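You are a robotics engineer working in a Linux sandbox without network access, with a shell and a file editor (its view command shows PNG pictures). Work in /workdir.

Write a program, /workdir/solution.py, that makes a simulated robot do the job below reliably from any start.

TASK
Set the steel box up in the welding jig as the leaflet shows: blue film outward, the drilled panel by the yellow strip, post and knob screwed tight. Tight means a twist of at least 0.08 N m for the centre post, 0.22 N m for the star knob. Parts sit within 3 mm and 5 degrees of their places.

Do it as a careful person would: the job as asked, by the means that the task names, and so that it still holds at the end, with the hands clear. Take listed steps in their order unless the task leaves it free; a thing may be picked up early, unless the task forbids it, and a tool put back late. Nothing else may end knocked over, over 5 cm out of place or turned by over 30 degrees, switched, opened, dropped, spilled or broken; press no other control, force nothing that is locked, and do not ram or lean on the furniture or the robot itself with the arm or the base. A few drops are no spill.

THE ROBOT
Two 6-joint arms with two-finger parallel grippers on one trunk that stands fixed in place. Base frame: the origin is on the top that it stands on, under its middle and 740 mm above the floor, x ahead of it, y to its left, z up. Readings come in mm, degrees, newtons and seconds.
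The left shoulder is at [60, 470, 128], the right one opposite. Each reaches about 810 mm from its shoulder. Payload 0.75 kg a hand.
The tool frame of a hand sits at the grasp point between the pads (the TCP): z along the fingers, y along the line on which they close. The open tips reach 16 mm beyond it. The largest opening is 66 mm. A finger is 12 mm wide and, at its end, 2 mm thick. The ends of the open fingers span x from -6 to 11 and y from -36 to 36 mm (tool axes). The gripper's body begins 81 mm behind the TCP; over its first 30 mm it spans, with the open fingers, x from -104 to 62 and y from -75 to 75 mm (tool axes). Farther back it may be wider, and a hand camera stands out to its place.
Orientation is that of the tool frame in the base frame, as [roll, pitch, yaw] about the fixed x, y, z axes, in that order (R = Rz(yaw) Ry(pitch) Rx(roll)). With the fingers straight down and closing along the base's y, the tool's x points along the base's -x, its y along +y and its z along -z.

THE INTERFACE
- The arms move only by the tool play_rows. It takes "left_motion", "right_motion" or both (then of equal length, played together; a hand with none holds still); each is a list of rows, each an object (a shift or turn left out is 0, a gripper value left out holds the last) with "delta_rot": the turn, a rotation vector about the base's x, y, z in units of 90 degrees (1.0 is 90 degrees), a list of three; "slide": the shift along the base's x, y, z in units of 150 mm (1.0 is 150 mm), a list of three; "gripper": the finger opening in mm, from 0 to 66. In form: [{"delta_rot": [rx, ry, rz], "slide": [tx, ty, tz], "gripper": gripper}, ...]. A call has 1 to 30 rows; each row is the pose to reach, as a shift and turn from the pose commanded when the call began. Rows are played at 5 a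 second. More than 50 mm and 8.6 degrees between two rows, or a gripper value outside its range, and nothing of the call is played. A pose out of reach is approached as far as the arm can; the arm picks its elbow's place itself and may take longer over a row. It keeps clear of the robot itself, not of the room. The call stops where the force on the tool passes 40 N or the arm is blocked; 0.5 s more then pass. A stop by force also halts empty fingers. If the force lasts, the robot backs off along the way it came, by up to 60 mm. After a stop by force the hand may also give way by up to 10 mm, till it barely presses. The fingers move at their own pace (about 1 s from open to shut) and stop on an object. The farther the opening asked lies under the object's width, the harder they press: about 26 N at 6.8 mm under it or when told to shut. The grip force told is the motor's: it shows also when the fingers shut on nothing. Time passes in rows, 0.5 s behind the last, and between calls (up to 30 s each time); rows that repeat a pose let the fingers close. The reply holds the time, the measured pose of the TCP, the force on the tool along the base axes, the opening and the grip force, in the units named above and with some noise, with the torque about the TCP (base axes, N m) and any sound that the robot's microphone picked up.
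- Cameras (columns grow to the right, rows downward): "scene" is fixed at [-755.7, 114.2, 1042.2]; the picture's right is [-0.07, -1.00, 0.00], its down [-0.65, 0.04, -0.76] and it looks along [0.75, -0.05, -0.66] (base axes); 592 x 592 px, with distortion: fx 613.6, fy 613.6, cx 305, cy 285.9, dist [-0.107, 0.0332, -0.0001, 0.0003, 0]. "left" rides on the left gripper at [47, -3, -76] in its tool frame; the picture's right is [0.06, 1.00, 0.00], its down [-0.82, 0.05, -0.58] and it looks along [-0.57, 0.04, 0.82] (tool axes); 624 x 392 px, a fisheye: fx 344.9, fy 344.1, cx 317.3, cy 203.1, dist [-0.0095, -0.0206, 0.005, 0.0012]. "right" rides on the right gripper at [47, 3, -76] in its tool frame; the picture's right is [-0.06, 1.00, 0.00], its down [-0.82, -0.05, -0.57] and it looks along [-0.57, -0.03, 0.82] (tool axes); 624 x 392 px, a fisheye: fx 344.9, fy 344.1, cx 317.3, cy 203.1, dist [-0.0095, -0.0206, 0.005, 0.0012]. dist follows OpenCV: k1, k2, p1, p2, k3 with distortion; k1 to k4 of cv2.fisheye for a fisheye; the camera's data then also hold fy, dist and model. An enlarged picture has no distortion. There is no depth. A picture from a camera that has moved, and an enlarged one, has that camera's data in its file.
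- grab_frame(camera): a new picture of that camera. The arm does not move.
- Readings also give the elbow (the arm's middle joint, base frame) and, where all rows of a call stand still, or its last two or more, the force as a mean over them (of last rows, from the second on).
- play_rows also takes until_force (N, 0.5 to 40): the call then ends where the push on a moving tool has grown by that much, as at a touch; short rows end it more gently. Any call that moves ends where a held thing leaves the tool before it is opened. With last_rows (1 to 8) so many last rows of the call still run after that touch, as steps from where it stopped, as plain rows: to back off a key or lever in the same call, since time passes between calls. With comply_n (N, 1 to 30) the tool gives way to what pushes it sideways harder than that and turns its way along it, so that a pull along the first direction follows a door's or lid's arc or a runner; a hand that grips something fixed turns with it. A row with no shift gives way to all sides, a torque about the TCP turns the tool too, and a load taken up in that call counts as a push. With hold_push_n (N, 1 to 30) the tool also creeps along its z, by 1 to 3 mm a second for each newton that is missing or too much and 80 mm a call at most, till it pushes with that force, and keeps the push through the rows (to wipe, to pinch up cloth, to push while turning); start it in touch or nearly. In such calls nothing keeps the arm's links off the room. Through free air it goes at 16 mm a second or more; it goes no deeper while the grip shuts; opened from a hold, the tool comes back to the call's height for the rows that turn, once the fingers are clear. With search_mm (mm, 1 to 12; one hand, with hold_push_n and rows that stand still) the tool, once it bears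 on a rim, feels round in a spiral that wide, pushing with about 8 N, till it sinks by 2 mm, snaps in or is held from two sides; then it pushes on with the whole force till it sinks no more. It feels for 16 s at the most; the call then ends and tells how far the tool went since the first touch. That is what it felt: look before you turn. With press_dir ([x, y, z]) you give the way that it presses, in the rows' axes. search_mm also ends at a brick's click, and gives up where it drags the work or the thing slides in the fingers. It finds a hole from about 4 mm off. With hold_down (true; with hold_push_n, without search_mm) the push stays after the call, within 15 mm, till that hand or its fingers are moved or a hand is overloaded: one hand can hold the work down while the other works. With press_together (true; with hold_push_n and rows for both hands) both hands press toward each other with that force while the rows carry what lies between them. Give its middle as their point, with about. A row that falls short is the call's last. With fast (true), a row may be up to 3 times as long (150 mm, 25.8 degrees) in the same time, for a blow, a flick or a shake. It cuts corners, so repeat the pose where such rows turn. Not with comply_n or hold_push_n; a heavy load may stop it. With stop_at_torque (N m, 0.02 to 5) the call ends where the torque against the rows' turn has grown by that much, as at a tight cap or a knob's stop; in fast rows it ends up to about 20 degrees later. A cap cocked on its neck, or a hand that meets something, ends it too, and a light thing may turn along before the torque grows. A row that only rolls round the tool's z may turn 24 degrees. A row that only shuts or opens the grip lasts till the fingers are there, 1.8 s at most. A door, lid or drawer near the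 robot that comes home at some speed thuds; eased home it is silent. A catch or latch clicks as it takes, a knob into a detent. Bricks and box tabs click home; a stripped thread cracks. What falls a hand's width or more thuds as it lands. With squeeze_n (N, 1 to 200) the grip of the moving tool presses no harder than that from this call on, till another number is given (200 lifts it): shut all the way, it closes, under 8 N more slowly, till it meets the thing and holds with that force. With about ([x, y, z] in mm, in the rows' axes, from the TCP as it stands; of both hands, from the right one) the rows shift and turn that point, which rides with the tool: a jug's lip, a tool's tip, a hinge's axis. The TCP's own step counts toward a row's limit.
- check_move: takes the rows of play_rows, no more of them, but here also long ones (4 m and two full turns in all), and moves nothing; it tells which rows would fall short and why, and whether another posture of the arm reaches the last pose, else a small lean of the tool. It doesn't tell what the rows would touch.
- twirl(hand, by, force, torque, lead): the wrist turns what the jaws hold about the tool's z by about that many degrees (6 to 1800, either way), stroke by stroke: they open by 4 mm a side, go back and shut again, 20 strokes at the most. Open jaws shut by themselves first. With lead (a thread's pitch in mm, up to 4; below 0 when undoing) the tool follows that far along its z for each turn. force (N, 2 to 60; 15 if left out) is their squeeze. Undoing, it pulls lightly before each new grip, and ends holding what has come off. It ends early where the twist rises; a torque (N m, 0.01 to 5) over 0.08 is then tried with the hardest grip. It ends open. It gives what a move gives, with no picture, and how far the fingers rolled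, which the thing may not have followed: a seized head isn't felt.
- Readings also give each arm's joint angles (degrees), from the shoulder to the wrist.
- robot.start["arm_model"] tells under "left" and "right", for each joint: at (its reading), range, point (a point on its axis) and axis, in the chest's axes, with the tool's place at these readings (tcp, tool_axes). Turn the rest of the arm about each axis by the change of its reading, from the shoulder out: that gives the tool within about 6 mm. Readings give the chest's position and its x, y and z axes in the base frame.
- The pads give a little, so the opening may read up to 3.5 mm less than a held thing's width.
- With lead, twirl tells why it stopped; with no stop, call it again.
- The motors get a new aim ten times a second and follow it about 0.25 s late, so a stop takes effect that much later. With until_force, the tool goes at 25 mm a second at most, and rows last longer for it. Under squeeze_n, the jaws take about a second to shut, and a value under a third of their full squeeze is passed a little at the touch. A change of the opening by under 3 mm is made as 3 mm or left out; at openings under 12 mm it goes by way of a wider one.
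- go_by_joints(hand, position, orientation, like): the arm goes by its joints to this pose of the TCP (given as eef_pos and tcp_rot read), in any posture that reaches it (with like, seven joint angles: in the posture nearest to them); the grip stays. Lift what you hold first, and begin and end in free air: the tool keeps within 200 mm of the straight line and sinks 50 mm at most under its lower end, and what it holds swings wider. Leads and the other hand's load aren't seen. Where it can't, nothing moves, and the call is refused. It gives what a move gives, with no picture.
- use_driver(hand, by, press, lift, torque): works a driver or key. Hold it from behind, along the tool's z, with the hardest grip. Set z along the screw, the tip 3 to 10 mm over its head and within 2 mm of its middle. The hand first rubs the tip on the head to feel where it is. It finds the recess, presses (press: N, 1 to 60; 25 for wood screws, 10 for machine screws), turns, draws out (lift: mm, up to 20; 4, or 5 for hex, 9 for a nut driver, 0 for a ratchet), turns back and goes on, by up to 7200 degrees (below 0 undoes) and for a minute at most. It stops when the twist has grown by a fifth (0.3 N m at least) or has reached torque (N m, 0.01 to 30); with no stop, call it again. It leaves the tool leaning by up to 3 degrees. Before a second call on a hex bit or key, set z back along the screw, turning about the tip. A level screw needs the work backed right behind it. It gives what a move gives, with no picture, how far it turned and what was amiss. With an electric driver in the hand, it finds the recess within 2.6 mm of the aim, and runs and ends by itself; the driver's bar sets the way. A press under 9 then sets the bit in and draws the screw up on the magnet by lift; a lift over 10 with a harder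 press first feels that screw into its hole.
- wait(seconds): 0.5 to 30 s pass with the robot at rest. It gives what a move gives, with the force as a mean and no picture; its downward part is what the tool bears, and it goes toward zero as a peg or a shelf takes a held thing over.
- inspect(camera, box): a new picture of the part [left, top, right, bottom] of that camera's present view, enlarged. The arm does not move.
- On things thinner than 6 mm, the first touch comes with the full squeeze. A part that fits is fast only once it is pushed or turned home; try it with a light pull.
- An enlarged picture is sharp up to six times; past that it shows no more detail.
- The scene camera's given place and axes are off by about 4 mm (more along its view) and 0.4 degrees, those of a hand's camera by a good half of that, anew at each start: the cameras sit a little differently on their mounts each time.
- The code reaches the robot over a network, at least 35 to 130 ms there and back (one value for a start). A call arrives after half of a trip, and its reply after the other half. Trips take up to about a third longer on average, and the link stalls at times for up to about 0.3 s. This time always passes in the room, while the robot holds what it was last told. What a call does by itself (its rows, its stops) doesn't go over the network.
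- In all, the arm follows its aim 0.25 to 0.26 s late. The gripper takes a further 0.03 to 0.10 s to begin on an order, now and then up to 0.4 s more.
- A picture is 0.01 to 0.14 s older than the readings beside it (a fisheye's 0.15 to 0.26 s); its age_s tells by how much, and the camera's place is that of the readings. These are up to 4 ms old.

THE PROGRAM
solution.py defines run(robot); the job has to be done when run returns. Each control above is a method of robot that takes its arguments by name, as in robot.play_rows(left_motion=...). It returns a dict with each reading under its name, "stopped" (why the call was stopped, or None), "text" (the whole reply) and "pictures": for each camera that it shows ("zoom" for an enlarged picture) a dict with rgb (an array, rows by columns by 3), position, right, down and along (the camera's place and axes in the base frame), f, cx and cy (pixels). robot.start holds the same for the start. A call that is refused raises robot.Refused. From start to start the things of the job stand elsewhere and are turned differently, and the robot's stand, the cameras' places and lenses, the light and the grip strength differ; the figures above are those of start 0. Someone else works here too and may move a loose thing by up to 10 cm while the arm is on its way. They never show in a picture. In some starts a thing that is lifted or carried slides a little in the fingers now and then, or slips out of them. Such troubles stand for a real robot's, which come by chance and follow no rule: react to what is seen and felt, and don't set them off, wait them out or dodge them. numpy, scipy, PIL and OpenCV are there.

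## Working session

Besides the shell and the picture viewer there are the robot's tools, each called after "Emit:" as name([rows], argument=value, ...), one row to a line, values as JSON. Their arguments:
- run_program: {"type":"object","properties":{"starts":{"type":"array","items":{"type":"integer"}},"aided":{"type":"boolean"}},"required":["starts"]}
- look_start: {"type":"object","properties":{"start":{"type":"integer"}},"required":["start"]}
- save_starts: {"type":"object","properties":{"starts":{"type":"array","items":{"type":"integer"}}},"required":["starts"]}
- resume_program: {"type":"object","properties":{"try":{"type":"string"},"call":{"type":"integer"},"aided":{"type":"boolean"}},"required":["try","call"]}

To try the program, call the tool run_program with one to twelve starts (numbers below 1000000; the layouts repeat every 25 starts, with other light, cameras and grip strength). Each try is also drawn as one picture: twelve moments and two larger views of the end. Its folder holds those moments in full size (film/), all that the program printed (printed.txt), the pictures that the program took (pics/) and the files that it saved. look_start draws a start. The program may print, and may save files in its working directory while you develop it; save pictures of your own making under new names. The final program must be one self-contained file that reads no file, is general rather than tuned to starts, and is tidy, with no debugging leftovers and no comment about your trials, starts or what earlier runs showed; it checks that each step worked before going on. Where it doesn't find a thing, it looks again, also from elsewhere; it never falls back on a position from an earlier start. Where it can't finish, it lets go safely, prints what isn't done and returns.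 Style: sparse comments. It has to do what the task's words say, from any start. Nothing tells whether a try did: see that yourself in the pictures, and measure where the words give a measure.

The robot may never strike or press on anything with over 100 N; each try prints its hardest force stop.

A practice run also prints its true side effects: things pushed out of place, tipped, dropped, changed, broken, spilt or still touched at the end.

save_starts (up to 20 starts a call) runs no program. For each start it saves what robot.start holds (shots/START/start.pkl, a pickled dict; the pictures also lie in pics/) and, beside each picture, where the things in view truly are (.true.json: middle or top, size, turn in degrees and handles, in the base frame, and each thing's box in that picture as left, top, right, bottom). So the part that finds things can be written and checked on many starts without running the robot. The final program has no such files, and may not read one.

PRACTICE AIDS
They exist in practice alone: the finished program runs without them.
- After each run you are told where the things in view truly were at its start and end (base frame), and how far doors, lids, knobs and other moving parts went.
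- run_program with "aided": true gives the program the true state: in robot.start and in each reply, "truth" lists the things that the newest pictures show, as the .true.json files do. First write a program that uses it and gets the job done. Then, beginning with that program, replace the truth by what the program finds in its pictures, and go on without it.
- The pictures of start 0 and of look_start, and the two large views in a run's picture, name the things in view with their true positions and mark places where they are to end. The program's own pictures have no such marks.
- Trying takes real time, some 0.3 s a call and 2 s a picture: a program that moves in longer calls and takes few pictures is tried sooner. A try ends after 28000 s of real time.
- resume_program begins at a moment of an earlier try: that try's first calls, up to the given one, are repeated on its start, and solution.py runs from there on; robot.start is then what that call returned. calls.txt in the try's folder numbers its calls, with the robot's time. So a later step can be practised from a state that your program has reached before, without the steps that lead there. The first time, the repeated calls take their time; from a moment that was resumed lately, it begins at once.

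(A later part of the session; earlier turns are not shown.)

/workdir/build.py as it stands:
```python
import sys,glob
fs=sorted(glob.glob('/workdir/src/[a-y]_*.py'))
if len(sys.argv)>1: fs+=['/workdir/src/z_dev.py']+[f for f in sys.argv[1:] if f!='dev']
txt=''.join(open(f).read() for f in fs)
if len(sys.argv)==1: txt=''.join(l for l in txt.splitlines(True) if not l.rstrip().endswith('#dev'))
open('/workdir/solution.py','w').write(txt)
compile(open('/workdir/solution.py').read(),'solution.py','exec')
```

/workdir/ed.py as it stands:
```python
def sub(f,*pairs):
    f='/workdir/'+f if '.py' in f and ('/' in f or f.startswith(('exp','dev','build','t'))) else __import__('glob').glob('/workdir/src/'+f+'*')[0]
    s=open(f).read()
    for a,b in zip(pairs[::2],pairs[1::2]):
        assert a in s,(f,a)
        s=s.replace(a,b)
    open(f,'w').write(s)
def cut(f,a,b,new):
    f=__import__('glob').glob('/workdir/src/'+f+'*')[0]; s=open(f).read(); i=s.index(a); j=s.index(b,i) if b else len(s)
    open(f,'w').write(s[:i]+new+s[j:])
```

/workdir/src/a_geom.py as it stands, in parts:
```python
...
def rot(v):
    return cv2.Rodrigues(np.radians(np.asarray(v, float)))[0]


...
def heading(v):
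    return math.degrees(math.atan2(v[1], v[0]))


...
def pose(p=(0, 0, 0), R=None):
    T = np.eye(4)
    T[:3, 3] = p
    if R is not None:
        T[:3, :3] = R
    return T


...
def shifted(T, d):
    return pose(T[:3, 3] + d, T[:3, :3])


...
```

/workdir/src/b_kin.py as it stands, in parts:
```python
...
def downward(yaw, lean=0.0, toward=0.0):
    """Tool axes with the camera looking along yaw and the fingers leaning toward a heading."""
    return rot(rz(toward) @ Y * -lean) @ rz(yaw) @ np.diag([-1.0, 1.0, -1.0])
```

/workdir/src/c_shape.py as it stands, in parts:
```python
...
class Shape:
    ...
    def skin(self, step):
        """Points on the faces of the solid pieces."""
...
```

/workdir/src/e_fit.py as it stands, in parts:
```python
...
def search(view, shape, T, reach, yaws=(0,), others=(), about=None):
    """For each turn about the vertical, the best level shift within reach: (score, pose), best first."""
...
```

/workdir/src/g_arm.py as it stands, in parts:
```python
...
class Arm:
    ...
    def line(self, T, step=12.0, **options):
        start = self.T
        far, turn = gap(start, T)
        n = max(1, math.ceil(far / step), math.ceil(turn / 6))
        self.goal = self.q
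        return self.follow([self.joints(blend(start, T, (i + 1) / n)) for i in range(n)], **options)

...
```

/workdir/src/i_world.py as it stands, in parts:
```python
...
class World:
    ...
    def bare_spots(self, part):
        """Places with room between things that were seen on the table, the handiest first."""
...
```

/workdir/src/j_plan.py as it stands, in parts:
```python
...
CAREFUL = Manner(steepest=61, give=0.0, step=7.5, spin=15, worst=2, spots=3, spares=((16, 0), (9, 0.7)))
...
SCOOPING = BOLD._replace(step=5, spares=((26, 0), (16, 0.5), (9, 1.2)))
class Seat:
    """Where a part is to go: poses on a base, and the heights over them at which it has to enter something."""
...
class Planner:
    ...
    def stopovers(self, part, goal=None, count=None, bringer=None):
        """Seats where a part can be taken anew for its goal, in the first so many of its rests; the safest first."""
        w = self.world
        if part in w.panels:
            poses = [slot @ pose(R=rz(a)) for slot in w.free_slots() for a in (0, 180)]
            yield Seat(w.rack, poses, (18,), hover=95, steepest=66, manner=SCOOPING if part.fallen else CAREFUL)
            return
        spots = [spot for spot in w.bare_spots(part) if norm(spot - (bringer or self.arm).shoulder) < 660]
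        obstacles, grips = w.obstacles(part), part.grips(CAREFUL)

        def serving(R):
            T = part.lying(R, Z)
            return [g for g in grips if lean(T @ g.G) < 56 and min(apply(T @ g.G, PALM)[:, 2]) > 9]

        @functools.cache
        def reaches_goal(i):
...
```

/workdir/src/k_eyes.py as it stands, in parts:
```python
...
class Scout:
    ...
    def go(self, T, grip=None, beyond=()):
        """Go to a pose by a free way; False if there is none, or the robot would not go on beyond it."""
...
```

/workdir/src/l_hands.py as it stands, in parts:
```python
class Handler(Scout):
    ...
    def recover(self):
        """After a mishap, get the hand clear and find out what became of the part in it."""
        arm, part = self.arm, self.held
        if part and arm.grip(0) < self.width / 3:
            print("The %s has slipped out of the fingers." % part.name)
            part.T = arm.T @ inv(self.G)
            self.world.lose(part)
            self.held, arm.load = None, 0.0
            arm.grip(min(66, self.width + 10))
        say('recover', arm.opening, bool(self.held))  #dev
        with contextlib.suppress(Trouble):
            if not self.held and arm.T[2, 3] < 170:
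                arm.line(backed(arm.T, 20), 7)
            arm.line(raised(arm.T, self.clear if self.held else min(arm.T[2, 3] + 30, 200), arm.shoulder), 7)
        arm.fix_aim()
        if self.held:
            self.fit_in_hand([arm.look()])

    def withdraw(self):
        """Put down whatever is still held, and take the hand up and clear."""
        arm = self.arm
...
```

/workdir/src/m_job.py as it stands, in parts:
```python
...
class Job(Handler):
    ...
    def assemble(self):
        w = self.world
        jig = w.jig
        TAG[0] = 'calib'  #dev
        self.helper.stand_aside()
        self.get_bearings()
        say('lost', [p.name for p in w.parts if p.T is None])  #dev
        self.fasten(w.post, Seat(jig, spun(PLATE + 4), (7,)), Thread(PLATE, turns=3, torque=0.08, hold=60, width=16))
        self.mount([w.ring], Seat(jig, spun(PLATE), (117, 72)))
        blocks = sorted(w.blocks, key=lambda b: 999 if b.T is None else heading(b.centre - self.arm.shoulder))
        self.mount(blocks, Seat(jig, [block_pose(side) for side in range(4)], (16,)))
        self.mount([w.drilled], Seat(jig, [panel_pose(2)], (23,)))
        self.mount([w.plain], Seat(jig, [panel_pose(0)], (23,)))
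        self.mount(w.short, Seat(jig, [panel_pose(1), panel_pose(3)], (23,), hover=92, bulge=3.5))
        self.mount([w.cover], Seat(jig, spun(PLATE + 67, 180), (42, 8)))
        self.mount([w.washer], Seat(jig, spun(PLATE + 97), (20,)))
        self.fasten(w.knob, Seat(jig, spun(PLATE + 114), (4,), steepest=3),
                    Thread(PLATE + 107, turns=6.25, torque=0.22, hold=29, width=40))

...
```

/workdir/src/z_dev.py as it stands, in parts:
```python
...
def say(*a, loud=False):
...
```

```bash
cd /workdir; sed -n 327,366p runs/070_start202/say.txt | cut -c1-190; cat src/z_dev.py; cat dev.py
```

```text
698 v66 plan drilled panel(475,537,45.0 t0 y129) cost 1.1 width 2 opening 18 lean 0  [8.8 28.5 84.1 -1.9 69.3 61.5]
698 v66 go 1
701 v67 rack 0.83 556 [0.5 -0.0 -1.4 0.0 0.2 0.0]
701 v67 review drilled panel(476,538,43.5 t0 y129) 0.93 88 [-0.0 0.0 -0.0 0.0 -0.0 -0.0]
701 v67 review peg board(592,316,3.3 t0 y48) 0.97 116 [-0.4 0.3 0.9 0.0 -0.0 0.0]
708 v67 creep 1.63 1.09 [-2.0 -0.1 -1.2 0.2 -0.9 -0.1]
709 v67 creep 1.18 1.33 [-0.1 0.1 -0.5 0.1 -0.3 -0.1]
709 v67 at grip [-0.1 0.1 -0.5 0.1 -0.3 -0.1]
710 v67 gripped 1.50 [-0.1 0.1 -0.4 0.1 -0.3 -0.1]
712 v67 lifted [-0.0 0.1 -0.6 0.0 0.0 -0.0] 1.50
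712 v67 go 3
   HELD drilled side panel [278.0 286.0 101.0] y-135 t0
717 v68 anchor 0.84 934 [0.6 -0.4 -0.8 -0.1 -0.3 -0.1]
   HELD drilled side panel [278.0 286.0 101.0] y-135 t0
717 v69 afar 0.87 1842 [1.8 0.6 -2.5 0.4 0.5 0.2]
717 v69 in hand drilled panel 0.82 279 [2.1 -0.0 -2.1 0.3 0.8 -0.1]
   HELD drilled side panel [277.0 285.0 80.0] y-135 t1
728 v70 anchor 0.83 844 [0.5 -0.3 -0.5 -0.1 -0.3 -0.0]
   HELD drilled side panel [277.0 285.0 80.0] y-135 t1
728 v71 afar 0.87 1758 [1.8 0.5 -2.8 0.4 0.5 0.1]
728 v71 in hand drilled panel 0.80 271 [-0.7 -0.1 0.2 -0.1 0.3 -0.1]
728 v71 at gate 23 0 0 [0.2 0.3 0.0 -0.1 0.1 0.1]
732 v71 creep 0.83 1.48 [-0.1 0.5 -1.5 -0.8 -0.6 -0.3]
733 v71 creep 0.97 2.44 [-0.6 -0.2 -0.6 -0.3 0.1 -0.6]
734 v71 creep 0.34 0.06 [1.1 0.2 -0.3 -0.6 -0.6 -0.8]
735 v71 creep 2.93 11.09 [0.6 0.8 -3.3 -0.8 -0.8 -0.8]
   HELD drilled side panel [278.0 285.0 56.0] y-134 t2
735 v72 anchor 0.81 723 [0.8 -0.4 -0.3 -0.0 -0.2 -0.1]
   HELD drilled side panel [278.0 285.0 56.0] y-134 t2
735 v73 afar 0.87 1565 [1.6 0.5 -3.0 0.3 0.4 0.1]
735 v73 in hand drilled panel 0.84 234 [-0.1 0.0 0.1 0.7 -0.1 -0.3]
735 v73 landed 2.30 [-0.9 0.7 2.1 1.8 0.2 1.1]
   TRUTH drilled side panel [277.0 285.0 56.0] y-134 t0
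743 v74 anchor 0.84 974 [0.5 -0.5 0.2 -0.0 -0.3 -0.0]
743 v75 afar 0.88 1805 [1.7 0.6 -3.4 0.3 0.5 0.0]
743 v75 check drilled panel 2 0.89 340 [-1.6 0.3 0.5 0.3 -0.2 1.2] loose 0.93 350 [-2.3 0.3 0.5 0.3 -0.2 1.2]
743 v75 MOUNTED drilled panel
743 v75 plan long panel(511,567,43.4 t0 y129) cost 1.1 width 2 opening 18 lean 0  [11.8 36.0 72.6 -2.0 73.4 64.4]
743 v75 go 1
747 v76 rack 0.78 567 [0.5 -0.1 -0.2 0.2 -0.1 0.1]


import pickle, time, traceback, sys
LOG = []
def wrap(a, period=360.0): return (a + period / 2) % period - period / 2
np.set_printoptions(precision=2, suppress=True, linewidth=200)
_look, _note = Arm.look, Arm.note
TAG = ['']; NOW = [0.0]; CELL = [None]; CALLS = [0]; TRUTH = []
_out = open('say.txt', 'w')
def _fmt(a):
    if isinstance(a, Thing): return a.name + ('(lost)' if a.T is None else '(%.0f,%.0f,%.1f t%.0f y%.0f)' % (*a.centre, angle(a.T[:3, 2], Z), heading(a.T[:3, 0])))
    if isinstance(a, np.ndarray): return '[' + ' '.join('%.1f' % v for v in a.ravel()) + ']'
    if isinstance(a, tuple): return ' '.join(map(_fmt, a))
    if isinstance(a, float): return '%.2f' % a
    return str(a)
def say(*a, loud=False):
    s = '%.0f v%d ' % (NOW[0], sum(e['kind'] == 'view' for e in LOG) - 1) + _fmt(a)
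    _out.write(s + '\n'); _out.flush()
    if loud: print(s)
    c = CELL[0]
    if c is not None:
        for e in LOG[::-1]:
            if e['kind'] == 'view':
                if c.held and e.get('tool') is not None and gap(e['tool'], c.arm.T)[0] < 0.5: c.held.T = c.arm.T @ inv(c.G)
                if abs(e['t'] - NOW[0]) < 0.01 or 'after' not in e: e['after'] = [None if t.T is None else t.T.copy() for t in allthings(c.world)]
                break
def allthings(w): return [w.jig, w.leaflet, w.rack, w.board] + w.parts
def keep(v, tag=None, arm=None):
    c = CELL[0]
    LOG.append(dict(kind='view', tag=tag or TAG[0], rgb=cv2.imencode('.png', v.rgb)[1], T=v.T, f=v.f, c=v.c, dist=v.dist, fisheye=v.fisheye, q=getattr(v, 'q', None), tool=getattr(v, 'tool', None),
                    given=getattr(v, 'given', None), opening=arm and arm.opening, t=NOW[0], load=arm and arm.load, G=c and c.G, held=c and c.held and c.world.parts.index(c.held),
                    before=c and [None if t.T is None else t.T.copy() for t in allthings(c.world)]))
def _look2(self, *a, **k):
    v = _look(self, *a, **k); keep(v, None, self)
    return v
def _note2(self, r):
    _note(self, r); NOW[0] = r['t']
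    if True:
        LOG.append(dict(kind='move', side=self.side, tag=TAG[0], t=r['t'], q=self.q, goal=getattr(self, 'goal', None), way=getattr(self, 'way', None), bias=getattr(self, 'bias', None), load=self.load,
                        T=self.T, F=r[self.side+'_force'], M=r[self.side+'_moment'], opening=self.opening, grip=r[self.side+'_grip_force'], stopped=r['stopped'], text=r['text']))
        if r['stopped'] or 'out of reach' in r['text'] or 'sound' in r['text'].lower(): say('REPLY', r['stopped'], ' | '.join(l for l in r['text'].splitlines() if not l.startswith(('left', 'right', 'chest', 't:')))[:400])
_send = Arm.send
def _send2(self, *a, **k):
    r = _send(self, *a, **k)
    if LOG[-1]['kind'] == 'move': LOG[-1]['aim'] = self.aim; LOG[-1]['rows'] = len(a[0])
    return r
Arm.look, Arm.note, Arm.send = _look2, _note2, _send2
_init = Scout.__init__
def _init2(self, *a):
    _init(self, *a); CELL[0] = self
Scout.__init__ = _init2
def dump(**k):
    c = CELL[0]
    pickle.dump(dict(log=LOG, x=c.arm.model.x, mount=c.arm.model.mount, jig=c.world.jig.T, end=[t.T for t in allthings(c.world)], **k), open('log.pkl', 'wb'))
SEEN = []
def _watch(r):
    c = CELL[0]
    for t in r.get('truth', []):
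        p = vec(*t['centre']); key = t['name']
        if c and c.held and norm(p - apply(c.arm.T @ inv(c.G), c.held.middle)) < 30 and key.split()[-1] == c.held.name.split()[-1]:
            if TAG[0] != 'screw': _out.write('   HELD %s %s y%.0f t%.0f\n' % (key, _fmt(p), t['yaw'], t['tilt']))
            continue
        same = [s for s in SEEN if s[0] == key]
        if not any(norm(s[1] - p) < 1.5 and abs(wrap(s[2] - t['yaw'])) < 2 and abs(s[3] - t['tilt']) < 2 for s in same):
            SEEN[:] = [s for s in SEEN if not (s[0] == key and norm(s[1] - p) < 15)] + [(key, p, t['yaw'], t['tilt'])]
            if TAG[0] not in ('calib', ''): _out.write('   TRUTH %s %s y%.0f t%.0f\n' % (key, _fmt(p), t['yaw'], t['tilt']))
    return r
class Spy:
    def __init__(s, robot): s.r = robot
    def __getattr__(s, k):
        a = getattr(s.r, k)
        return (lambda **kw: _watch(a(**kw))) if k in ('grab_frame', 'inspect') else a
_run = run
def run(robot):
    _watch(robot.start); t0 = time.time(); _run(Spy(robot)); import resource; print('real %.0f s, sim %.0f s, cpu %.0f s, peak %.0f MB' % (time.time() - t0, NOW[0], time.process_time(), resource.getrusage(0).ru_maxrss / 1e3))
def truth(c, part):
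    r = c.robot.r.grab_frame(camera='left') if 'truth' in c.robot.start else {}
    return str([(t['centre'], t['yaw'], t['tilt']) for t in r.get('truth', []) if t['name'].split()[-1] == part.name.split()[-1]])
import glob,json,pickle,sys,os
from PIL import Image
for _f in sorted(glob.glob('/workdir/src/[a-y]_*.py')): exec(compile(open(_f).read(),_f,'exec'))
np.set_printoptions(precision=2,suppress=True,linewidth=200)
def loadpic(f):
    d=json.load(open(f.replace('.png','.json'))); d['rgb']=np.array(Image.open(f).convert('RGB')); return d
def save(f,im): Image.fromarray(im).save(f)
def draw(view,items,scale=1,others=()):
    im=cv2.resize(view.rgb,None,fx=scale,fy=scale,interpolation=cv2.INTER_CUBIC)
    cs,_=cv2.findContours((~view.free).astype(np.uint8),cv2.RETR_LIST,cv2.CHAIN_APPROX_SIMPLE)
    cv2.drawContours(im,[(c*scale).astype(np.int32) for c in cs],-1,(0,120,255),1)
    for it in items:
        sh,T=it[:2]; col=it[2] if len(it)>2 else (0,255,0)
        _,uv,n=outline(view,sh,T,others)
        for u in uv:
            x,y=np.round((u+0.5)*scale-0.5).astype(int); im[max(y,0):y+1+(scale>1),max(x,0):x+1+(scale>1)]=col
    return im
def grid(ims,cols,f):
    h=max(i.shape[0] for i in ims);w=max(i.shape[1] for i in ims); rows=(len(ims)+cols-1)//cols
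    W=np.zeros((h*rows,w*cols,3),np.uint8)
    for k,i in enumerate(ims): W[h*(k//cols):h*(k//cols)+i.shape[0],w*(k%cols):w*(k%cols)+i.shape[1]]=i
    save(f,W)
def bundle(build,p,obs,free,iters=4,reach=2.5,sigma=(20,20,20,5,5,5),damp=2.0):
    p=dict(p)
    for it in range(iters):
        sh=build(p); alt=[build({**p,k:p[k]+1e-3}) for k in free]
        H=np.eye(len(free))*damp; g=np.zeros(len(free)); shares=[]
        for o in obs:
            v,T=o[:2]; oth=o[2] if len(o)>2 else ()
            f=refine([v],sh,T,sigma,(3,2),oth); T=o[1]=f.T; shares.append(f.share)
            P,uv,n=outline(v,sh,T,oth)
            if len(P)<10: continue
            off,st=edge_offsets(v,uv,n,reach)
            w=np.clip((st-v.grain)/(3*v.grain),0,1)*np.maximum(1-(off/(reach*1.1))**2,0)**2; k=w.argmax(1); i=np.arange(len(P)); w=w[i,k]; off=off[i,k]
            sl=np.stack([((v.project(apply(T,P+0.05*e))-uv)*n).sum(1)/0.05 for e in np.eye(3)],1); Jp=np.hstack([sl,np.cross(P,sl)*np.pi/180])
            cols=[]
            for a in alt:
                P2,uv2,_=outline(v,a,T,oth)
                if len(P2)!=len(P) or np.abs(P2-P).max()>0.05:
                    j=((P[:,None]-P2[None])**2).sum(2).argmin(1); ok=np.abs(P2[j]-P).max(1)<0.05
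                    cols.append(((uv2[j]-uv)*n).sum(1)/1e-3*ok)
                else: cols.append(((uv2-uv)*n).sum(1)/1e-3)
            Jk=np.stack(cols,1); A=Jp.T@(Jp*w[:,None])+np.diag(1/np.square(sigma)); B=Jp.T@(Jk*w[:,None]); Ai=np.linalg.inv(A)
            H+=Jk.T@(Jk*w[:,None])-B.T@Ai@B; g+=Jk.T@(w*off)-B.T@Ai@(Jp.T@(w*off))
        d=np.linalg.solve(H,g)
        for k,x in zip(free,d): p[k]+=x
        print(it,round(np.mean(shares),3),{k:round(float(p[k]),2) for k in free})
    return p
def qof(r,side='left'):
    j=r[side+'_joint angles']; g=-1 if side=='left' else 1
    return vec(g*j[0],j[1]+CRANK,j[3]-CRANK,g*j[4],j[5],g*j[6])
def mkview(e):
    T=e['T']; v=View(dict(rgb=cv2.imdecode(e['rgb'],1),position=T[:3,3],right=T[:3,0],down=T[:3,1],along=T[:3,2],f=e['f'][0],fy=e['f'][1],cx=e['c'][0],cy=e['c'][1],dist=e['dist'],model='fisheye' if e['fisheye'] else ''))
    v.q,v.tool,v.given,v.opening,v.tag,v.t,v.e=e['q'],e['tool'],e['given'],e['opening'],e['tag'],e['t'],e; v.mask_fingers(v.tool,v.opening+1.2*(e['load']>0)); return v
def loadlog(d): return pickle.load(open(f'/workdir/runs/{d}/log.pkl','rb'))
def views(L,tag=""): return [mkview(e) for e in L['log'] if e['kind']=='view' and e['tag'].startswith(tag)]
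def recal(L,vs):
    m=Calibration(vec(60,470,128)); m.x=L['x']; m.mount=L['mount']
    for v in vs:
        v.tool=m.tool(v.q,v.e['load']); v.T=v.tool@m.camera(v.given); v.mask_fingers(v.tool,v.opening)
    return vs
def over(view,items,size=400,others=(),box=None):
    x0,y0,w,h=box or (0,0,view.w,view.h); k=size/w
    im=cv2.resize(np.ascontiguousarray(view.rgb[y0:y0+h,x0:x0+w]),None,fx=k,fy=k,interpolation=cv2.INTER_AREA if k<1 else cv2.INTER_CUBIC)
    for it in items:
        _,uv,n=outline(view,it[0],it[1],others)
        for u in uv: cv2.circle(im,tuple(int(a) for a in ((u-(x0,y0)+.5)*k-.5)*8),5,it[2] if len(it)>2 else (0,255,0),-1,cv2.LINE_AA,3)
    return im

def recal(L,vs):
    if 'newx' not in L:
        m=Calibration(vec(60,470,128)); m.mount=L['mount']; m.origin=shifted(L['jig'],Z*(FEET-L['jig'][2,3])); m.x=L['x'].copy(); m.x[30:]=0
        if L['jig'][2,3]<1:
            jig=make_jig()
            for v in views(L,'calib')[3:]+views(L,'survey'):
                f=refine([v],jig,L['jig'],LOOSE,(8,6,4,3,2))
                if f.share>.68 and f.count>150: m.learn(v.q,0,v,f)
        L['newx']=m
    m=L['newx']
    for v in vs:
        v.tool=m.tool(v.q,v.e['load']); v.T=v.tool@m.camera(v.given); v.mask_fingers(v.tool,v.opening)
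    return vs

def say(*a,**k): pass
def keep(*a,**k): pass
import types
def world_at(L,e,key='after'):
    w=World(vec(60,470,128))
    for t,T in zip([w.jig,w.leaflet,w.rack,w.board]+w.parts,e.get(key) or e['before']): t.T=T
    return w
def getview(L,n):
    e=[e for e in L['log'] if e['kind']=='view'][n]
    if e['tool'] is not None: return mkview(e)
    T=e['T']; v=View(dict(rgb=cv2.imdecode(e['rgb'],1),position=T[:3,3],right=T[:3,0],down=T[:3,1],along=T[:3,2],f=e['f'][0],fy=e['f'][1],cx=e['c'][0],cy=e['c'][1],dist=e['dist'])); v.e=e; return v
def showviews(d,ns,size=624,cols=2,plain=False,box=None):
    L=loadlog(d); ims=[]
    for n in ns:
        v=getview(L,n); w=world_at(L,v.e); bx=box or (0,0,v.w,v.h); k=size/bx[2]
        im=over(v,[],size,box=bx)
        if not plain:
          for t in w.known(w.trunk):
            _,uv,_=outline(v,t.shape,t.T,w.screens(t))
            for u in uv[::2]: cv2.circle(im,tuple(int(a) for a in ((u-bx[:2]+.5)*k-.5)*8),4,(0,255,0) if isinstance(t,Part) else (255,0,255),-1,cv2.LINE_AA,3)
        cv2.putText(im,str(n),(4,16),0,.55,(255,255,0),2); ims.append(im)
    grid(ims,cols,'/tmp/a.png')
TAG=['']
def goodbad(v,shape,T,size,box,others=()):
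    im=over(v,[],size,box=box); k=size/box[2]
    P,uv,n=outline(v,shape,T,others); off,st=edge_offsets(v,uv,n,2)
    near=max(1.1,0.3*v.f[0]/norm(T[:3,3]-v.T[:3,3]))
    ok=((np.abs(off)<near)&(st>v.grain*1.5)).any(1)
    for u,g in zip(uv,ok): cv2.circle(im,tuple(int(a) for a in ((u-box[:2]+.5)*k-.5)*8),12,(0,255,0) if g else (0,200,255),-1,cv2.LINE_AA,3)
    return im
def heldview(d,n):
    L=loadlog(d); v=getview(L,n); w=world_at(L,v.e); return v,w,w.parts[v.e['held']]
def wrap(a, period=360.0): return (a + period / 2) % period - period / 2
```

```bash
cd /workdir; cat > t104.py <<'E'
import re,glob,sys,numpy as np
rows=[]
for d in sorted(glob.glob('runs/0[5-9]*_start*/say.txt')):
    if int(d[5:8])<int(sys.argv[1]): continue
    L=open(d).read().splitlines()
    posts=[re.findall(r'\[\(\[([-\d.]+), ([-\d.]+)',l) for l in L if ' opened ' in l or ' wrench ' in l]
    posts=[p[0] for p in posts if p]
    if not posts: continue
    c=np.array(posts[0],float)
    k=np.round((c-(314.7,251.2))/35.355); c=(314.7,251.2)+k*35.355
    last={};hand=[];chk=''
    for l in L:
        m=re.match(r'\s+TRUTH (\w+) side panel \[([-\d.]+) ([-\d.]+) ([-\d.]+)\]',l)
        if m: last[m[1]]=np.array(m.groups()[1:],float)
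        if ' plan ' in l: hand=[]
        m=re.search(r'in hand (\w+) panel ([\d.]+) (\d+) \[(.*)\]',l)
        if m: v=np.array(m[4].split(),float); hand.append('%.1f/%.1f/%.1f'%(v[0],v[2],v[4]))
        m=re.search(r'check (\w+) panel \d+ [\d.]+ \d+ \[(\S+).*loose [\d.]+ \d+ \[(\S+)',l)
        if m: chk=m[2]+' '+m[3]
        m=re.search(r'MOUNTED (drilled|long) panel',l)
        if m and m[1] in last:
            e=(last[m[1]][:2]-c)@np.array([1,1])/2**.5*(1 if m[1]=='drilled' else -1)
            rows.append(e)
            if abs(e)>1.6: print(d[5:-8],m[1],'%.1f'%e,'check',chk,hand)
r=np.abs(rows); print(len(r),np.mean(rows),np.std(rows),[(t,int((r>t).sum())) for t in (1,1.5,2,2.5,3)])
E
python3 t104.py 52; grep -n "def fit_near" -A22 src/*.py | cut -d- -f3-
```

```text
052_start133 long -2.2 check -1.4 -2.0 ['1.5/1.7/-0.1', '-0.3/4.2/1.0', '-0.0/0.1/-0.0']
065_start166 long -2.2 check -1.8 -2.2 ['0.5/-0.2/0.1', '1.2/2.5/-0.1', '-0.9/-3.1/-1.0']
070_start202 drilled -2.8 check -1.6 -2.3 ['2.1/-2.1/0.8', '-0.7/0.2/0.3', '-0.1/0.1/-0.1']
121 -0.057854191187990116 0.532349385055147 [(1, 3), (1.5, 3), (2, 3), (2.5, 1), (3, 0)]
src/h_find.py:201:def fit_near(views, part, T, others):
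    """Fit a part that should have this pose; a looser fit has to match clearly better."""
    lobed = part.period == 60
    if lobed:
        T = max(search(views[0], part.shape, T, 0.5, range(0, 60, 5), others), key=lambda f: f[0], default=(0, T))[1]

    def fitted(rise, sigma):
        start = shifted(T, Z * rise)
        return refine(views, part.shape, start, sigma, (6, 4, 3, 2), others, pose(apply(start, part.middle)))

    fit = fitted(0, (0.4, 0.4, 0.3, 0.2, 0.2, 5 if lobed else 0.4))
    loose = [fitted(rise, (1.5, 1.5, 3, 1.5, 1.5, 3)) for rise in (0, 4, -3)]
    loose = best(f for f in loose if f.T[2, 3] > T[2, 3] - 5)
    say('check', part.name, len(views), fit.share, fit.count, deviation(fit.T, T), 'loose', loose.share, loose.count, deviation(loose.T, T))  #dev
    return loose if loose.score > fit.score + 0.15 * loose.count else fit


def fit_anew(view, thing, levels, others):
    """The best fit of a thing where it is supposed to be, or at a patch of its colour beside that place."""
    spots = [P.mean(0) for _, P in blobs(view, thing.colour, thing.centre[2], 0.3 * thing.radius ** 2, others)]
    beside = [spot for spot in spots if 5 < norm(spot - thing.centre) < 2 * thing.radius][:1]
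    return best([fit_at(view, thing, thing.centre, 8, levels, others)]
                + [fit_at(view, thing, spot, 0.3 * thing.radius, levels, others) for spot in beside])
```

```bash
cd /workdir; cat mkresume.py; cat src/i_world.py
```

```text
# python3 mkresume.py RUN VIEW 'code' : builds a dev solution.py that goes on from that view of an earlier try
from dev import *
import base64,subprocess
run,n,code=sys.argv[1],int(sys.argv[2]),sys.argv[3]
L=loadlog(run); vs=[e for e in L['log'] if e['kind']=='view']; e=vs[n]
warm=float(np.median([mkview(v).table_warmth() for v in vs[3:10] if v['tool'] is not None and v['fisheye']]))
x=L['x'].copy(); x[30:]=0
seen=find_jig(View(loadpic(sorted(glob.glob(f'runs/{run}/pics/*scene.png'))[0])),make_jig()); seen=L['jig'] if seen is None else seen
S=dict(x=x.tolist(),mount=L['mount'].tolist(),jig=L['jig'].tolist(),fix=(L['jig']@inv(seen)).tolist(),warm=warm,held=e['held'],G=None if e['G'] is None else e['G'].tolist(),
       T=[None if T is None else T.tolist() for T in e['before']],first=[None if T is None else T.tolist() for T in vs[min(20,len(vs)-1)]['before']])
open('resume_part.py','w').write('''
STATE=%r
def resumed(self):
    S, w, arm = STATE, self.world, self.arm
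    jig = w.jig
    m = arm.model; m.x, m.mount, m.origin, m.sights = np.array(S['x']), np.array(S['mount']), np.array(S['jig']), [0] * 9
    arm.warmth = S['warm']
    for t, T, F in zip(allthings(w), S['T'], S['first']):
        t.T = None if T is None else np.array(T)
        if F is not None: w.ground.append(apply(np.array(F), t.middle)[:2])
        if T is None and F is not None: t.last = np.array(F)
    for p in w.parts:
        if p.T is not None and norm((p.centre - jig.centre)[:2]) < 95: p.base = jig
        elif p.T is not None and p in w.panels: p.base = w.rack
    self.scene = View(self.robot.grab_frame(camera='scene')['pictures']['scene']); w.trunk.T = np.array(S['fix']); self.scene.T = w.trunk.T @ self.scene.T
    if S['held'] is not None:
        self.held, self.G = w.parts[S['held']], np.array(S['G']); self.held.base = None; arm.load = self.held.mass; self.width = arm.opening + 1; self.clear = arm.T[2, 3]
    arm.fix_aim(); arm.look()
%s
Job.assemble = resumed
'''%(S,''.join('    '+l+'\n' for l in code.splitlines())))
subprocess.run(['python3','build.py','dev','resume_part.py'])
calls=[l.split() for l in open(f'runs/{run}/calls.txt') if l[0].isdigit()]
print('call',[c for c in calls if abs(float(c[1])-e['t'])<0.3])


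def loft(sections, step):
    """Points on the skin of a body given as rectangles (z, x0, x1, y0, y1), with its first end."""
    points = []
    for a, b in zip(sections, sections[1:]):
        for z, x0, x1, y0, y1 in np.linspace(a, b, 1 + math.ceil(abs(a[0] - b[0]) / step)):
            x, y = np.meshgrid(np.linspace(x0, x1, 1 + math.ceil((x1 - x0) / step)),
                               np.linspace(y0, y1, 1 + math.ceil((y1 - y0) / step)))
            skin = np.ones(x.shape, bool)
            skin[1:-1, 1:-1] = not points
            points.append(np.stack([x[skin], y[skin], 0 * x[skin] + z], 1))
    return np.vstack(points)


def with_radius(P, r):
    return np.hstack([P, np.full((len(P), 1), r)])


FINGER = np.vstack([loft([(16, -3, 7.2, 0, 2), (-2, -9, 13, 1.5, 10)], 4.5),
                    loft([(-7, -11, 15, 2, 12.5), (-38, -22, 26, 4, 27), (-66, -20, 22, 5, 27)], 9)])
PALM = np.vstack([loft([(-73, -27, 27, -78, 78), (-105, -30, 30, -78, 78)], 10),
                  loft([(-115, -30, 30, -30, 30), (-170, -35, 35, -35, 35)], 18),
                  loft([(-81, -104, -55, -24, 24), (-135, -104, -55, -24, 24)], 12),
                  loft([(-105, -45, -35, -15, 15), (-135, -45, -35, -15, 15)], 10),
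                  loft([(-71, 48, 55, -12, 12), (-83, 39, 63, -12, 12), (-98, 30, 52, -12, 12)], 8)])
BETWEEN = with_radius(np.linspace((2, 0, 4), (2, 0, -66), 9), 6)
CORNERS = PALM[ConvexHull(PALM).vertices]
NIMBLE = 5.0


@functools.lru_cache(64)
def hand_points(opening, give=0.0):
    """Balls that make up the hand; the fingers may come nearer to things than the rest."""
    finger = FINGER + Y * opening / 2
    return np.vstack([with_radius(np.vstack([finger, finger * (1, -1, 1)]), -NIMBLE), with_radius(PALM, -give)])


class World:
    """What is known to stand on the table."""

    def __init__(self, shoulder):
        self.shoulder = shoulder
        trunk, feet, (x, y) = Shape(), Shape(), shoulder[:2]
        trunk.drums += [(0, 0, 50, 0, 110)]
        trunk.slabs += [(pose((-105, 0, 392), rot(Y * -17.8)), vec(26, 26, 325))]
        feet.drums += [(x, side * y, r, 0, height) for side in (1, -1) for r, height in ((105, 25), (62, 150))]
        self.trunk, self.feet = Thing("trunk", trunk, T=np.eye(4)), Thing("feet", feet, T=np.eye(4))
        self.jig, self.leaflet = Thing("jig", make_jig()), Thing("leaflet", make_leaflet())
        self.rack, self.board = Thing("panel rack", make_rack()), Thing("peg board", make_board(), "tan")
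        self.post, self.cover, self.knob = new_post(), new_cover(), new_knob()
        self.ring = new_disc("purge ring", "ochre", 0.1, 21, 10.45, 14)
        self.washer = new_disc("washer", "white", 0.02, 15, 5.85, 10)
        self.blocks = [new_block() for _ in range(4)]
        self.drilled, self.plain = Panel("drilled panel", 75, True), Panel("long panel", 75)
        self.short = [Panel("short panel", 50) for _ in range(2)]
        self.panels = [self.drilled, self.plain] + self.short
        self.parts = [self.post, self.ring, *self.blocks, *self.panels, self.cover, self.washer, self.knob]
        self.ground = [vec(x, y), vec(x, -y)]

    def known(self, *skip):
        things = [self.trunk, self.jig, self.leaflet, self.rack, self.board] + self.parts
        return [t for t in things if t.T is not None and t not in skip]

    def stack(self, base):
        """The jig or the rack, with the parts in it."""
        return [base] + [p for p in self.parts if p.base is base]

    def group(self, base):
        return Group([(t.shape, inv(base.T) @ t.T) for t in self.stack(base)])

    def move(self, base, T):
        D = T @ inv(base.T)
        for thing in self.stack(base):
            thing.T = D @ thing.T

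    def rebase(self, T):
        """Change over to the frame in which the jig has this pose; each arm reckons in one of its own."""
        D = T @ inv(self.jig.T)
        for thing in [self.trunk, self.jig, self.leaflet, self.rack, self.board] + self.parts:
            thing.T, thing.last = (None if U is None else D @ U for U in (thing.T, thing.last))

    def lose(self, thing):
        thing.last, thing.T, thing.base = thing.T, None, None
        thing.relaid = thing.fallen = False

    def free_slots(self):
        taken = [apply(inv(self.rack.T), p.centre)[0] for p in self.stack(self.rack)[1:]]
        return [pose((x, 0, 10), rz(90)) for x in RACK_SLOTS if all(abs(x - t) > 20 for t in taken)]

    def obstacles(self, *skip):
        return Obstacles(self.known(*skip), self.feet)

    def surroundings(self, part):
        """Everything, with the table at the height at which a part is seen to lie on it."""
        low = part.lowest(part.T)
        return Obstacles(self.known(), self.feet, max(low, -4) * (low < 2.5))

    def screens(self, *skip):
        return [(t.shape, t.T) for t in self.known(*skip) + [self.feet]]

    def tops(self, thing):
        """What a thing may come to lie on, with the heights."""
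        tops = [(self.board, 12.0), (self.jig, FEET + PLATE)]
        if self.cover.base:
            tops.append((self.cover, FEET + PLATE + 77))
        return [(base, top) for base, top in tops if base.T is not None and base is not thing]

    def levels(self, spot, thing):
        """The heights of what a thing near this spot may lie on."""
        levels = [0.0]
        for base, top in self.tops(thing):
            beyond = (np.abs(apply(inv(base.T), spot)) - base.skin.max(0))[:2].max()
            levels = levels * int(beyond > -25) + [top] * int(beyond < 15)
        return levels

    def bare_spots(self, part):
        """Places with room between things that were seen on the table, the handiest first."""
        table, obstacles = cv2.convexHull(np.float32(self.ground)), self.obstacles(part)
        options, spots = [], []
        for distance, bearing in itertools.product(range(270, 601, 30), range(-82, 41, 4)):
            spot = self.shoulder * (1, 1, 0) + rz(bearing) @ X * distance
            room = obstacles.distance(vec(*spot[:2], 15, 0.7 * part.radius)[None], table=False, limit=110)
            if room > 12 and cv2.pointPolygonTest(table, (float(spot[0]), float(spot[1])), True) > 0:
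                options.append((abs(distance - 390) / 5 + max(0, -45 - bearing) - room, spot))
        for _, spot in sorted(options, key=lambda o: o[0]):
            spots += [spot] * all(norm(spot - other) > 80 for other in spots)
        return spots


class Obstacles:
    def __init__(self, things, feet, table=0.0):
        self.table = table
        frames, halves, rounds = [], [], []
        for thing in things + [feet]:
            for T, half, is_round in thing.shape.solids:
                frames.append(thing.T @ T)
                halves.append(half)
                rounds.append(is_round)
        frames = np.array(frames)
        self.R, self.centre = frames[:, :3, :3], frames[:, :3, 3]
        self.half, self.round = np.array(halves), np.array(rounds)
        self.extent = (np.abs(self.R) @ self.half[..., None])[..., 0]
        self.foreign = np.arange(len(frames)) < len(frames) - len(feet.shape.drums)

    def distance(self, balls, table=True, among=True, limit=40.0):
        """The least gap between the balls and anything else, up to a limit."""
        P, r = balls[:, :3], balls[:, 3]
        least = min(limit, float((P[:, 2] - r).min()) - self.table) if table else limit
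        reach = self.extent + limit + r.max()
        near = ((self.centre - reach < P.max(0)) & (self.centre + reach > P.min(0))).all(1) & among
        for k in np.flatnonzero(near):
            close = (np.abs(P - self.centre[k]) < reach[k]).all(1)
            if close.any():
                Q = np.abs((P[close] - self.centre[k]) @ self.R[k])
                if self.round[k]:
                    Q = np.stack([np.hypot(Q[:, 0], Q[:, 1]), 0 * Q[:, 0], Q[:, 2]], 1)
                Q -= self.half[k]
                d = np.linalg.norm(np.maximum(Q, 0), axis=1) + np.minimum(Q.max(1), 0)
                least = min(least, float((d - r[close]).min()))
        return least

    def around(self, T, balls, **options):
        return self.distance(np.hstack([apply(T, balls[:, :3]), balls[:, 3:]]), **options)

    def around_arm(self, q, shoulder):
        points = chain(q, shoulder)[0]
        links = [with_radius(np.linspace(points[1], points[2], 9)[2:], 42),
                 with_radius(np.linspace(points[2], points[3], 9), 48)]
        return self.distance(np.vstack(links), among=self.foreign)


def raised(T, height, shoulder):
    """The pose at least so high, drawn in where the arm is too short for it."""
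    T = shifted(T, Z * max(0.0, height - T[2, 3]))
    w = T[:3, 3] - HAND * T[:3, 2] - shoulder
    room = math.sqrt(max(585 ** 2 - w[2] ** 2, 0))
    return shifted(T, -unit(w * (1, 1, 0)) * max(0.0, norm(w[:2]) - room))


def route(arm, obstacles, start, end, balls, margin=14.0, escapes=2):
    """Corners in joint space of a free way between two postures, or None. It also keeps over any low stray thing."""
    def clearance(q):
        T = arm.model.tool(q, arm.load)
        lowest = apply(T, balls[:, :3])[:, 2].min()
        return vec(obstacles.around(T, balls), obstacles.around_arm(q, arm.shoulder), lowest - 28)

    def passable(a, b, widening=4):
        n = math.ceil(max(np.abs(b - a) * (0.55, 0.55, 0.45, 0.25, 0.25, 0.15)))
        first, last = clearance(a) - 1, clearance(b) - 1
        for s in np.random.default_rng(0).permutation(np.linspace(0, 1, n + 2)[1:-1]):
            needed = np.minimum(first + widening * n * s, last + widening * n * (1 - s)).clip(max=margin)
            if (clearance(a + (b - a) * s) < needed).any():
                return False
        return True

    def escape(q):
        T = forward(q, arm.shoulder)
        directions = [-T[:3, 2]] + [rz(a) @ X + Z / 2 for a in range(0, 360, 45)]
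        near = [backward(shifted(T, 35 * d), arm.shoulder) for d in directions]
        near = [p for p in near if arm.slack(p) > 0 and passable(q, p, 0)]
        return max(near, key=lambda p: clearance(p).min(), default=q)

    def over(q, height):
        return backward(raised(forward(q, arm.shoulder), height, arm.shoulder), arm.shoulder)

    def hub(q, height):
        middle = backward(pose(arm.afield(0, 320) + Z * height, downward(0)), arm.shoulder)
        return vec(q[0], *middle[1:5], q[5])

    ways = [[]]
    for height in (110, 140, 175, 215, 260, 330):
        a, b = over(start, height), over(end, height)
        ways += [[b], [a], [a, b]]
    for height in (215, 260, 330):
        a, b = over(start, height), over(end, height)
        ways += [[a, hub(start, height), b], [a, hub(end, height), b], [a, hub(start, height), hub(end, height), b],
                 [hub(start, height), hub(end, height)]]
    for way in ways:
        if all(arm.slack(q) > min(1, arm.slack(start), arm.slack(end)) - 0.5 for q in way):
            corners = [start] + [q for q in way if min(norm(q - start), norm(q - end)) > 0.01] + [end]
            if all(clearance(q).min() >= margin for q in corners[1:-1]) and all(map(passable, corners, corners[1:])):
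                return corners[1:]
    if not escapes:
        return None
    a, b = (escape(q) if clearance(q)[:2].min() < 25 else q for q in (start, end))
    way = route(arm, obstacles, a, b, balls, margin, escapes - 1)
    return way and [a] + way + [end]
```

```bash
cd /workdir; python3 - <<'E'
from ed import *
sub('m_job', "hover=92, bulge=3.5", "hover=92, bulge=6.5")
sub('j_plan', """            yield Seat(w.rack, poses, (18,), hover=95, steepest=66, manner=SCOOPING if part.fallen else CAREFUL)
            return
""", """            # A panel that has swung far round in the fingers is let go aslant, and drops back onto its edge.
            aslant = [P @ pose(X * 40 * end, rot(Y * 25 * end)) @ pose(X * end * (20 - part.skin[:, 0].max()))
                      for P in poses for end in (1, -1)]
            for rests in (poses, aslant):
                yield Seat(w.rack, rests, (18,), hover=95, steepest=66, manner=SCOOPING if part.fallen else CAREFUL)
            return
""")
sub('l_hands', """            if self.held:
                arm.line(shifted(arm.T, -Z * self.held.lowest""", """            if self.held:
                for spot in self.world.bare_spots(self.held):
                    if self.go(pose(spot + Z * 160, downward(heading(spot - arm.shoulder)))):
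                        break
                arm.line(shifted(arm.T, -Z * self.held.lowest""")
E
python3 mkresume.py 070_start202 123 'self.mount([self.held], Seat(jig, [panel_pose(3)], (23,), hover=92, bulge=6.5))'; sed -n 572,580p runs/070_start202/say.txt
```

```text
call [['707', '1012.7', 's', 'play_rows'], ['708', '1012.8', 's', 'grab_frame']]
   TRUTH drilled side panel [279.0 288.0 56.0] y-134 t0
   HELD short side panel [261.0 193.0 165.0] y-47 t2
1013 v123 in hand short panel 0.59 17 [0.0 0.1 0.0 0.8 -0.0 -1.2]
1013 v123 TROUBLE the short panel cannot be set down as it is held
1014 v123 recover 1.40 True
   HELD short side panel [261.0 192.0 167.0] y-47 t1
1015 v124 in hand short panel 0.62 18 [-0.0 0.0 -0.0 0.1 0.0 -0.1]
1015 v124 TROUBLE the short panel cannot be set down as it is held
1016 v124 recover 1.40 True
```

Emit:
resume_program(try="070_start202", call=708, aided=true)

```text
start 202: the program ran to its end; ended at 1045 s after 25 calls; force stops 0; side effects: none; picture: runs/071_start202/film.png
truly, at the start (base frame, mm): slotted block middle [143.0, 144.0, 14.0], turned 154.0 degrees; drilled side panel middle [471.0, 532.0, 45.0], turned -51.0 degrees; slotted block middle [143.0, 330.0, 14.0], turned -62.0 degrees; short side panel middle [435.0, 503.0, 45.0], turned -51.0 degrees; slotted block middle [350.0, 53.0, 14.0], turned 105.0 degrees; long side panel middle [507.0, 561.0, 45.0], turned -51.0 degrees; slotted block middle [256.0, 4.0, 14.0], turned -145.0 degrees; short side panel middle [399.0, 474.0, 45.0], turned -51.0 degrees; purge ring middle [597.0, 296.0, 19.0], turned 17.0 degrees; top cover middle [151.0, -164.0, 15.0], turned 131.0 degrees; thrust washer middle [706.0, 468.0, 5.0], turned 83.0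 degrees; centre post middle [636.0, 364.0, 70.0], turned -133.0 degrees; star knob middle [517.0, 197.0, 12.0], turned 18.0 degrees; panel rack middle [453.0, 517.0, 14.0], turned -141.0 degrees; peg board middle [585.0, 309.0, 12.0], turned -133.0 degrees
truly, at the end (base frame, mm): slotted block middle [377.0, 313.0, 30.0], turned 135.0 degrees; drilled side panel middle [279.0, 288.0, 56.0], turned -134.0 degrees; slotted block middle [359.0, 206.0, 30.0], turned 45.0 degrees; short side panel middle [409.0, 460.0, 45.0], turned -52.0 degrees; slotted block middle [253.0, 189.0, 30.0], turned -46.0 degrees; long side panel middle [351.0, 215.0, 56.0], turned 45.0 degrees; slotted block middle [271.0, 295.0, 30.0], turned -134.0 degrees; short side panel middle [369.0, 305.0, 56.0], turned 135.0 degrees; purge ring middle [315.0, 250.0, 23.0], turned -87.0 degrees; top cover middle [151.0, -164.0, 15.0], turned 131.0 degrees; thrust washer middle [706.0, 468.0, 5.0], turned 83.0 degrees; centre post middle [315.0, 251.0, 74.0], turned 103.0 degrees; star knob middle [517.0, 197.0, 12.0], turned 18.0 degrees; panel rack middle [451.0, 516.0, 14.0], turned -142.0 degrees; peg board middle [585.0, 309.0, 12.0], turned -133.0 degrees
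Traceback (most recent call last):
  File "solution.py", line 2736, in run
    job.assemble()
    ~~~~~~~~~~~~^^
  File "solution.py", line 2839, in resumed
    self.mount([self.held], Seat(jig, [panel_pose(3)], (23,), hover=92, bulge=6.5))
    ~~~~~~~~~~^^^^^^^^^^^^^^^^^^^^^^^^^^^^^^^^^^^^^^^^^^^^^^^^^^^^^^^^^^^^^^^^^^^^^
  File "solution.py", line 2618, in mount
    self.convey(part, seat)
    ~~~~~~~~~~~^^^^^^^^^^^^
  File "solution.py", line 2579, in convey
    target, k = self.destination(itertools.chain(first, stopovers()))
                ~~~~~~~~~~~~~~~~^^^^^^^^^^^^^^^^^^^^^^^^^^^^^^^^^^^^^
  File "solution.py", line 2347, in destination
    cost, k = self.planner.placing(self.held, self.G, self.width, seat, obstacles)
              ~~~~~~~~~~~~~~~~~~~~^^^^^^^^^^^^^^^^^^^^^^^^^^^^^^^^^^^^^^^^^^^^^^^^
  File "solution.py", line 1852, in placing
    poses = np.array([seat.goal(k) @ G for k in range(len(seat.poses))])
                                                          ^^^^^^^^^^
AttributeError: 'NoneType' object has no attribute 'poses'
Stopped because 'NoneType' object has no attribute 'poses'. Not done: set the short panel in place, set the cover in place, set the washer in place, set the star knob in place, tighten the centre post, tighten the star knob.
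real 12 s, sim 1045 s, cpu 1 s, peak 151 MB
```

```bash
cd /workdir; python3 mkresume.py 070_start202 123 'self.misses = 3
self.mount([self.held], Seat(jig, [panel_pose(3)], (23,), hover=92, bulge=6.5))
self.mount([w.cover], Seat(jig, spun(PLATE + 67, 180), (42, 8)))'
```

```text
call [['707', '1012.7', 's', 'play_rows'], ['708', '1012.8', 's', 'grab_frame']]
```

Emit:
resume_program(try="070_start202", call=708, aided=true)

```text
start 202: the program ran to its end; ended at 1219 s after 150 calls; force stops 0; side effects: none; picture: runs/072_start202/film.png
truly, at the start (base frame, mm): slotted block middle [143.0, 144.0, 14.0], turned 154.0 degrees; drilled side panel middle [471.0, 532.0, 45.0], turned -51.0 degrees; slotted block middle [143.0, 330.0, 14.0], turned -62.0 degrees; short side panel middle [435.0, 503.0, 45.0], turned -51.0 degrees; slotted block middle [350.0, 53.0, 14.0], turned 105.0 degrees; long side panel middle [507.0, 561.0, 45.0], turned -51.0 degrees; slotted block middle [256.0, 4.0, 14.0], turned -145.0 degrees; short side panel middle [399.0, 474.0, 45.0], turned -51.0 degrees; purge ring middle [597.0, 296.0, 19.0], turned 17.0 degrees; top cover middle [151.0, -164.0, 15.0], turned 131.0 degrees; thrust washer middle [706.0, 468.0, 5.0], turned 83.0 degrees; centre post middle [636.0, 364.0, 70.0], turned -133.0 degrees; star knob middle [517.0, 197.0, 12.0], turned 18.0 degrees; panel rack middle [453.0, 517.0, 14.0], turned -141.0 degrees; peg board middle [585.0, 309.0, 12.0], turned -133.0 degrees
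truly, at the end (base frame, mm): slotted block middle [377.0, 313.0, 30.0], turned 135.0 degrees; drilled side panel middle [279.0, 288.0, 56.0], turned -134.0 degrees; slotted block middle [359.0, 206.0, 30.0], turned 45.0 degrees; short side panel middle [261.0, 197.0, 56.0], turned -45.0 degrees; slotted block middle [253.0, 189.0, 30.0], turned -45.0 degrees; long side panel middle [351.0, 215.0, 56.0], turned 45.0 degrees; slotted block middle [271.0, 296.0, 30.0], turned -134.0 degrees; short side panel middle [369.0, 305.0, 56.0], turned 135.0 degrees; top cover middle [315.0, 251.0, 98.0], turned -135.0 degrees; thrust washer middle [706.0, 468.0, 5.0], turned 83.0 degrees; centre post middle [315.0, 251.0, 74.0], turned 103.0 degrees; star knob middle [517.0, 197.0, 12.0], turned 18.0 degrees; panel rack middle [451.0, 516.0, 14.0], turned -142.0 degrees; peg board middle [585.0, 309.0, 12.0], turned -133.0 degrees; leaflet middle [511.0, -26.0, 133.0], turned -137.0 degrees
1214 v29 DONE
real 100 s, sim 1219 s, cpu 29 s, peak 200 MB
```

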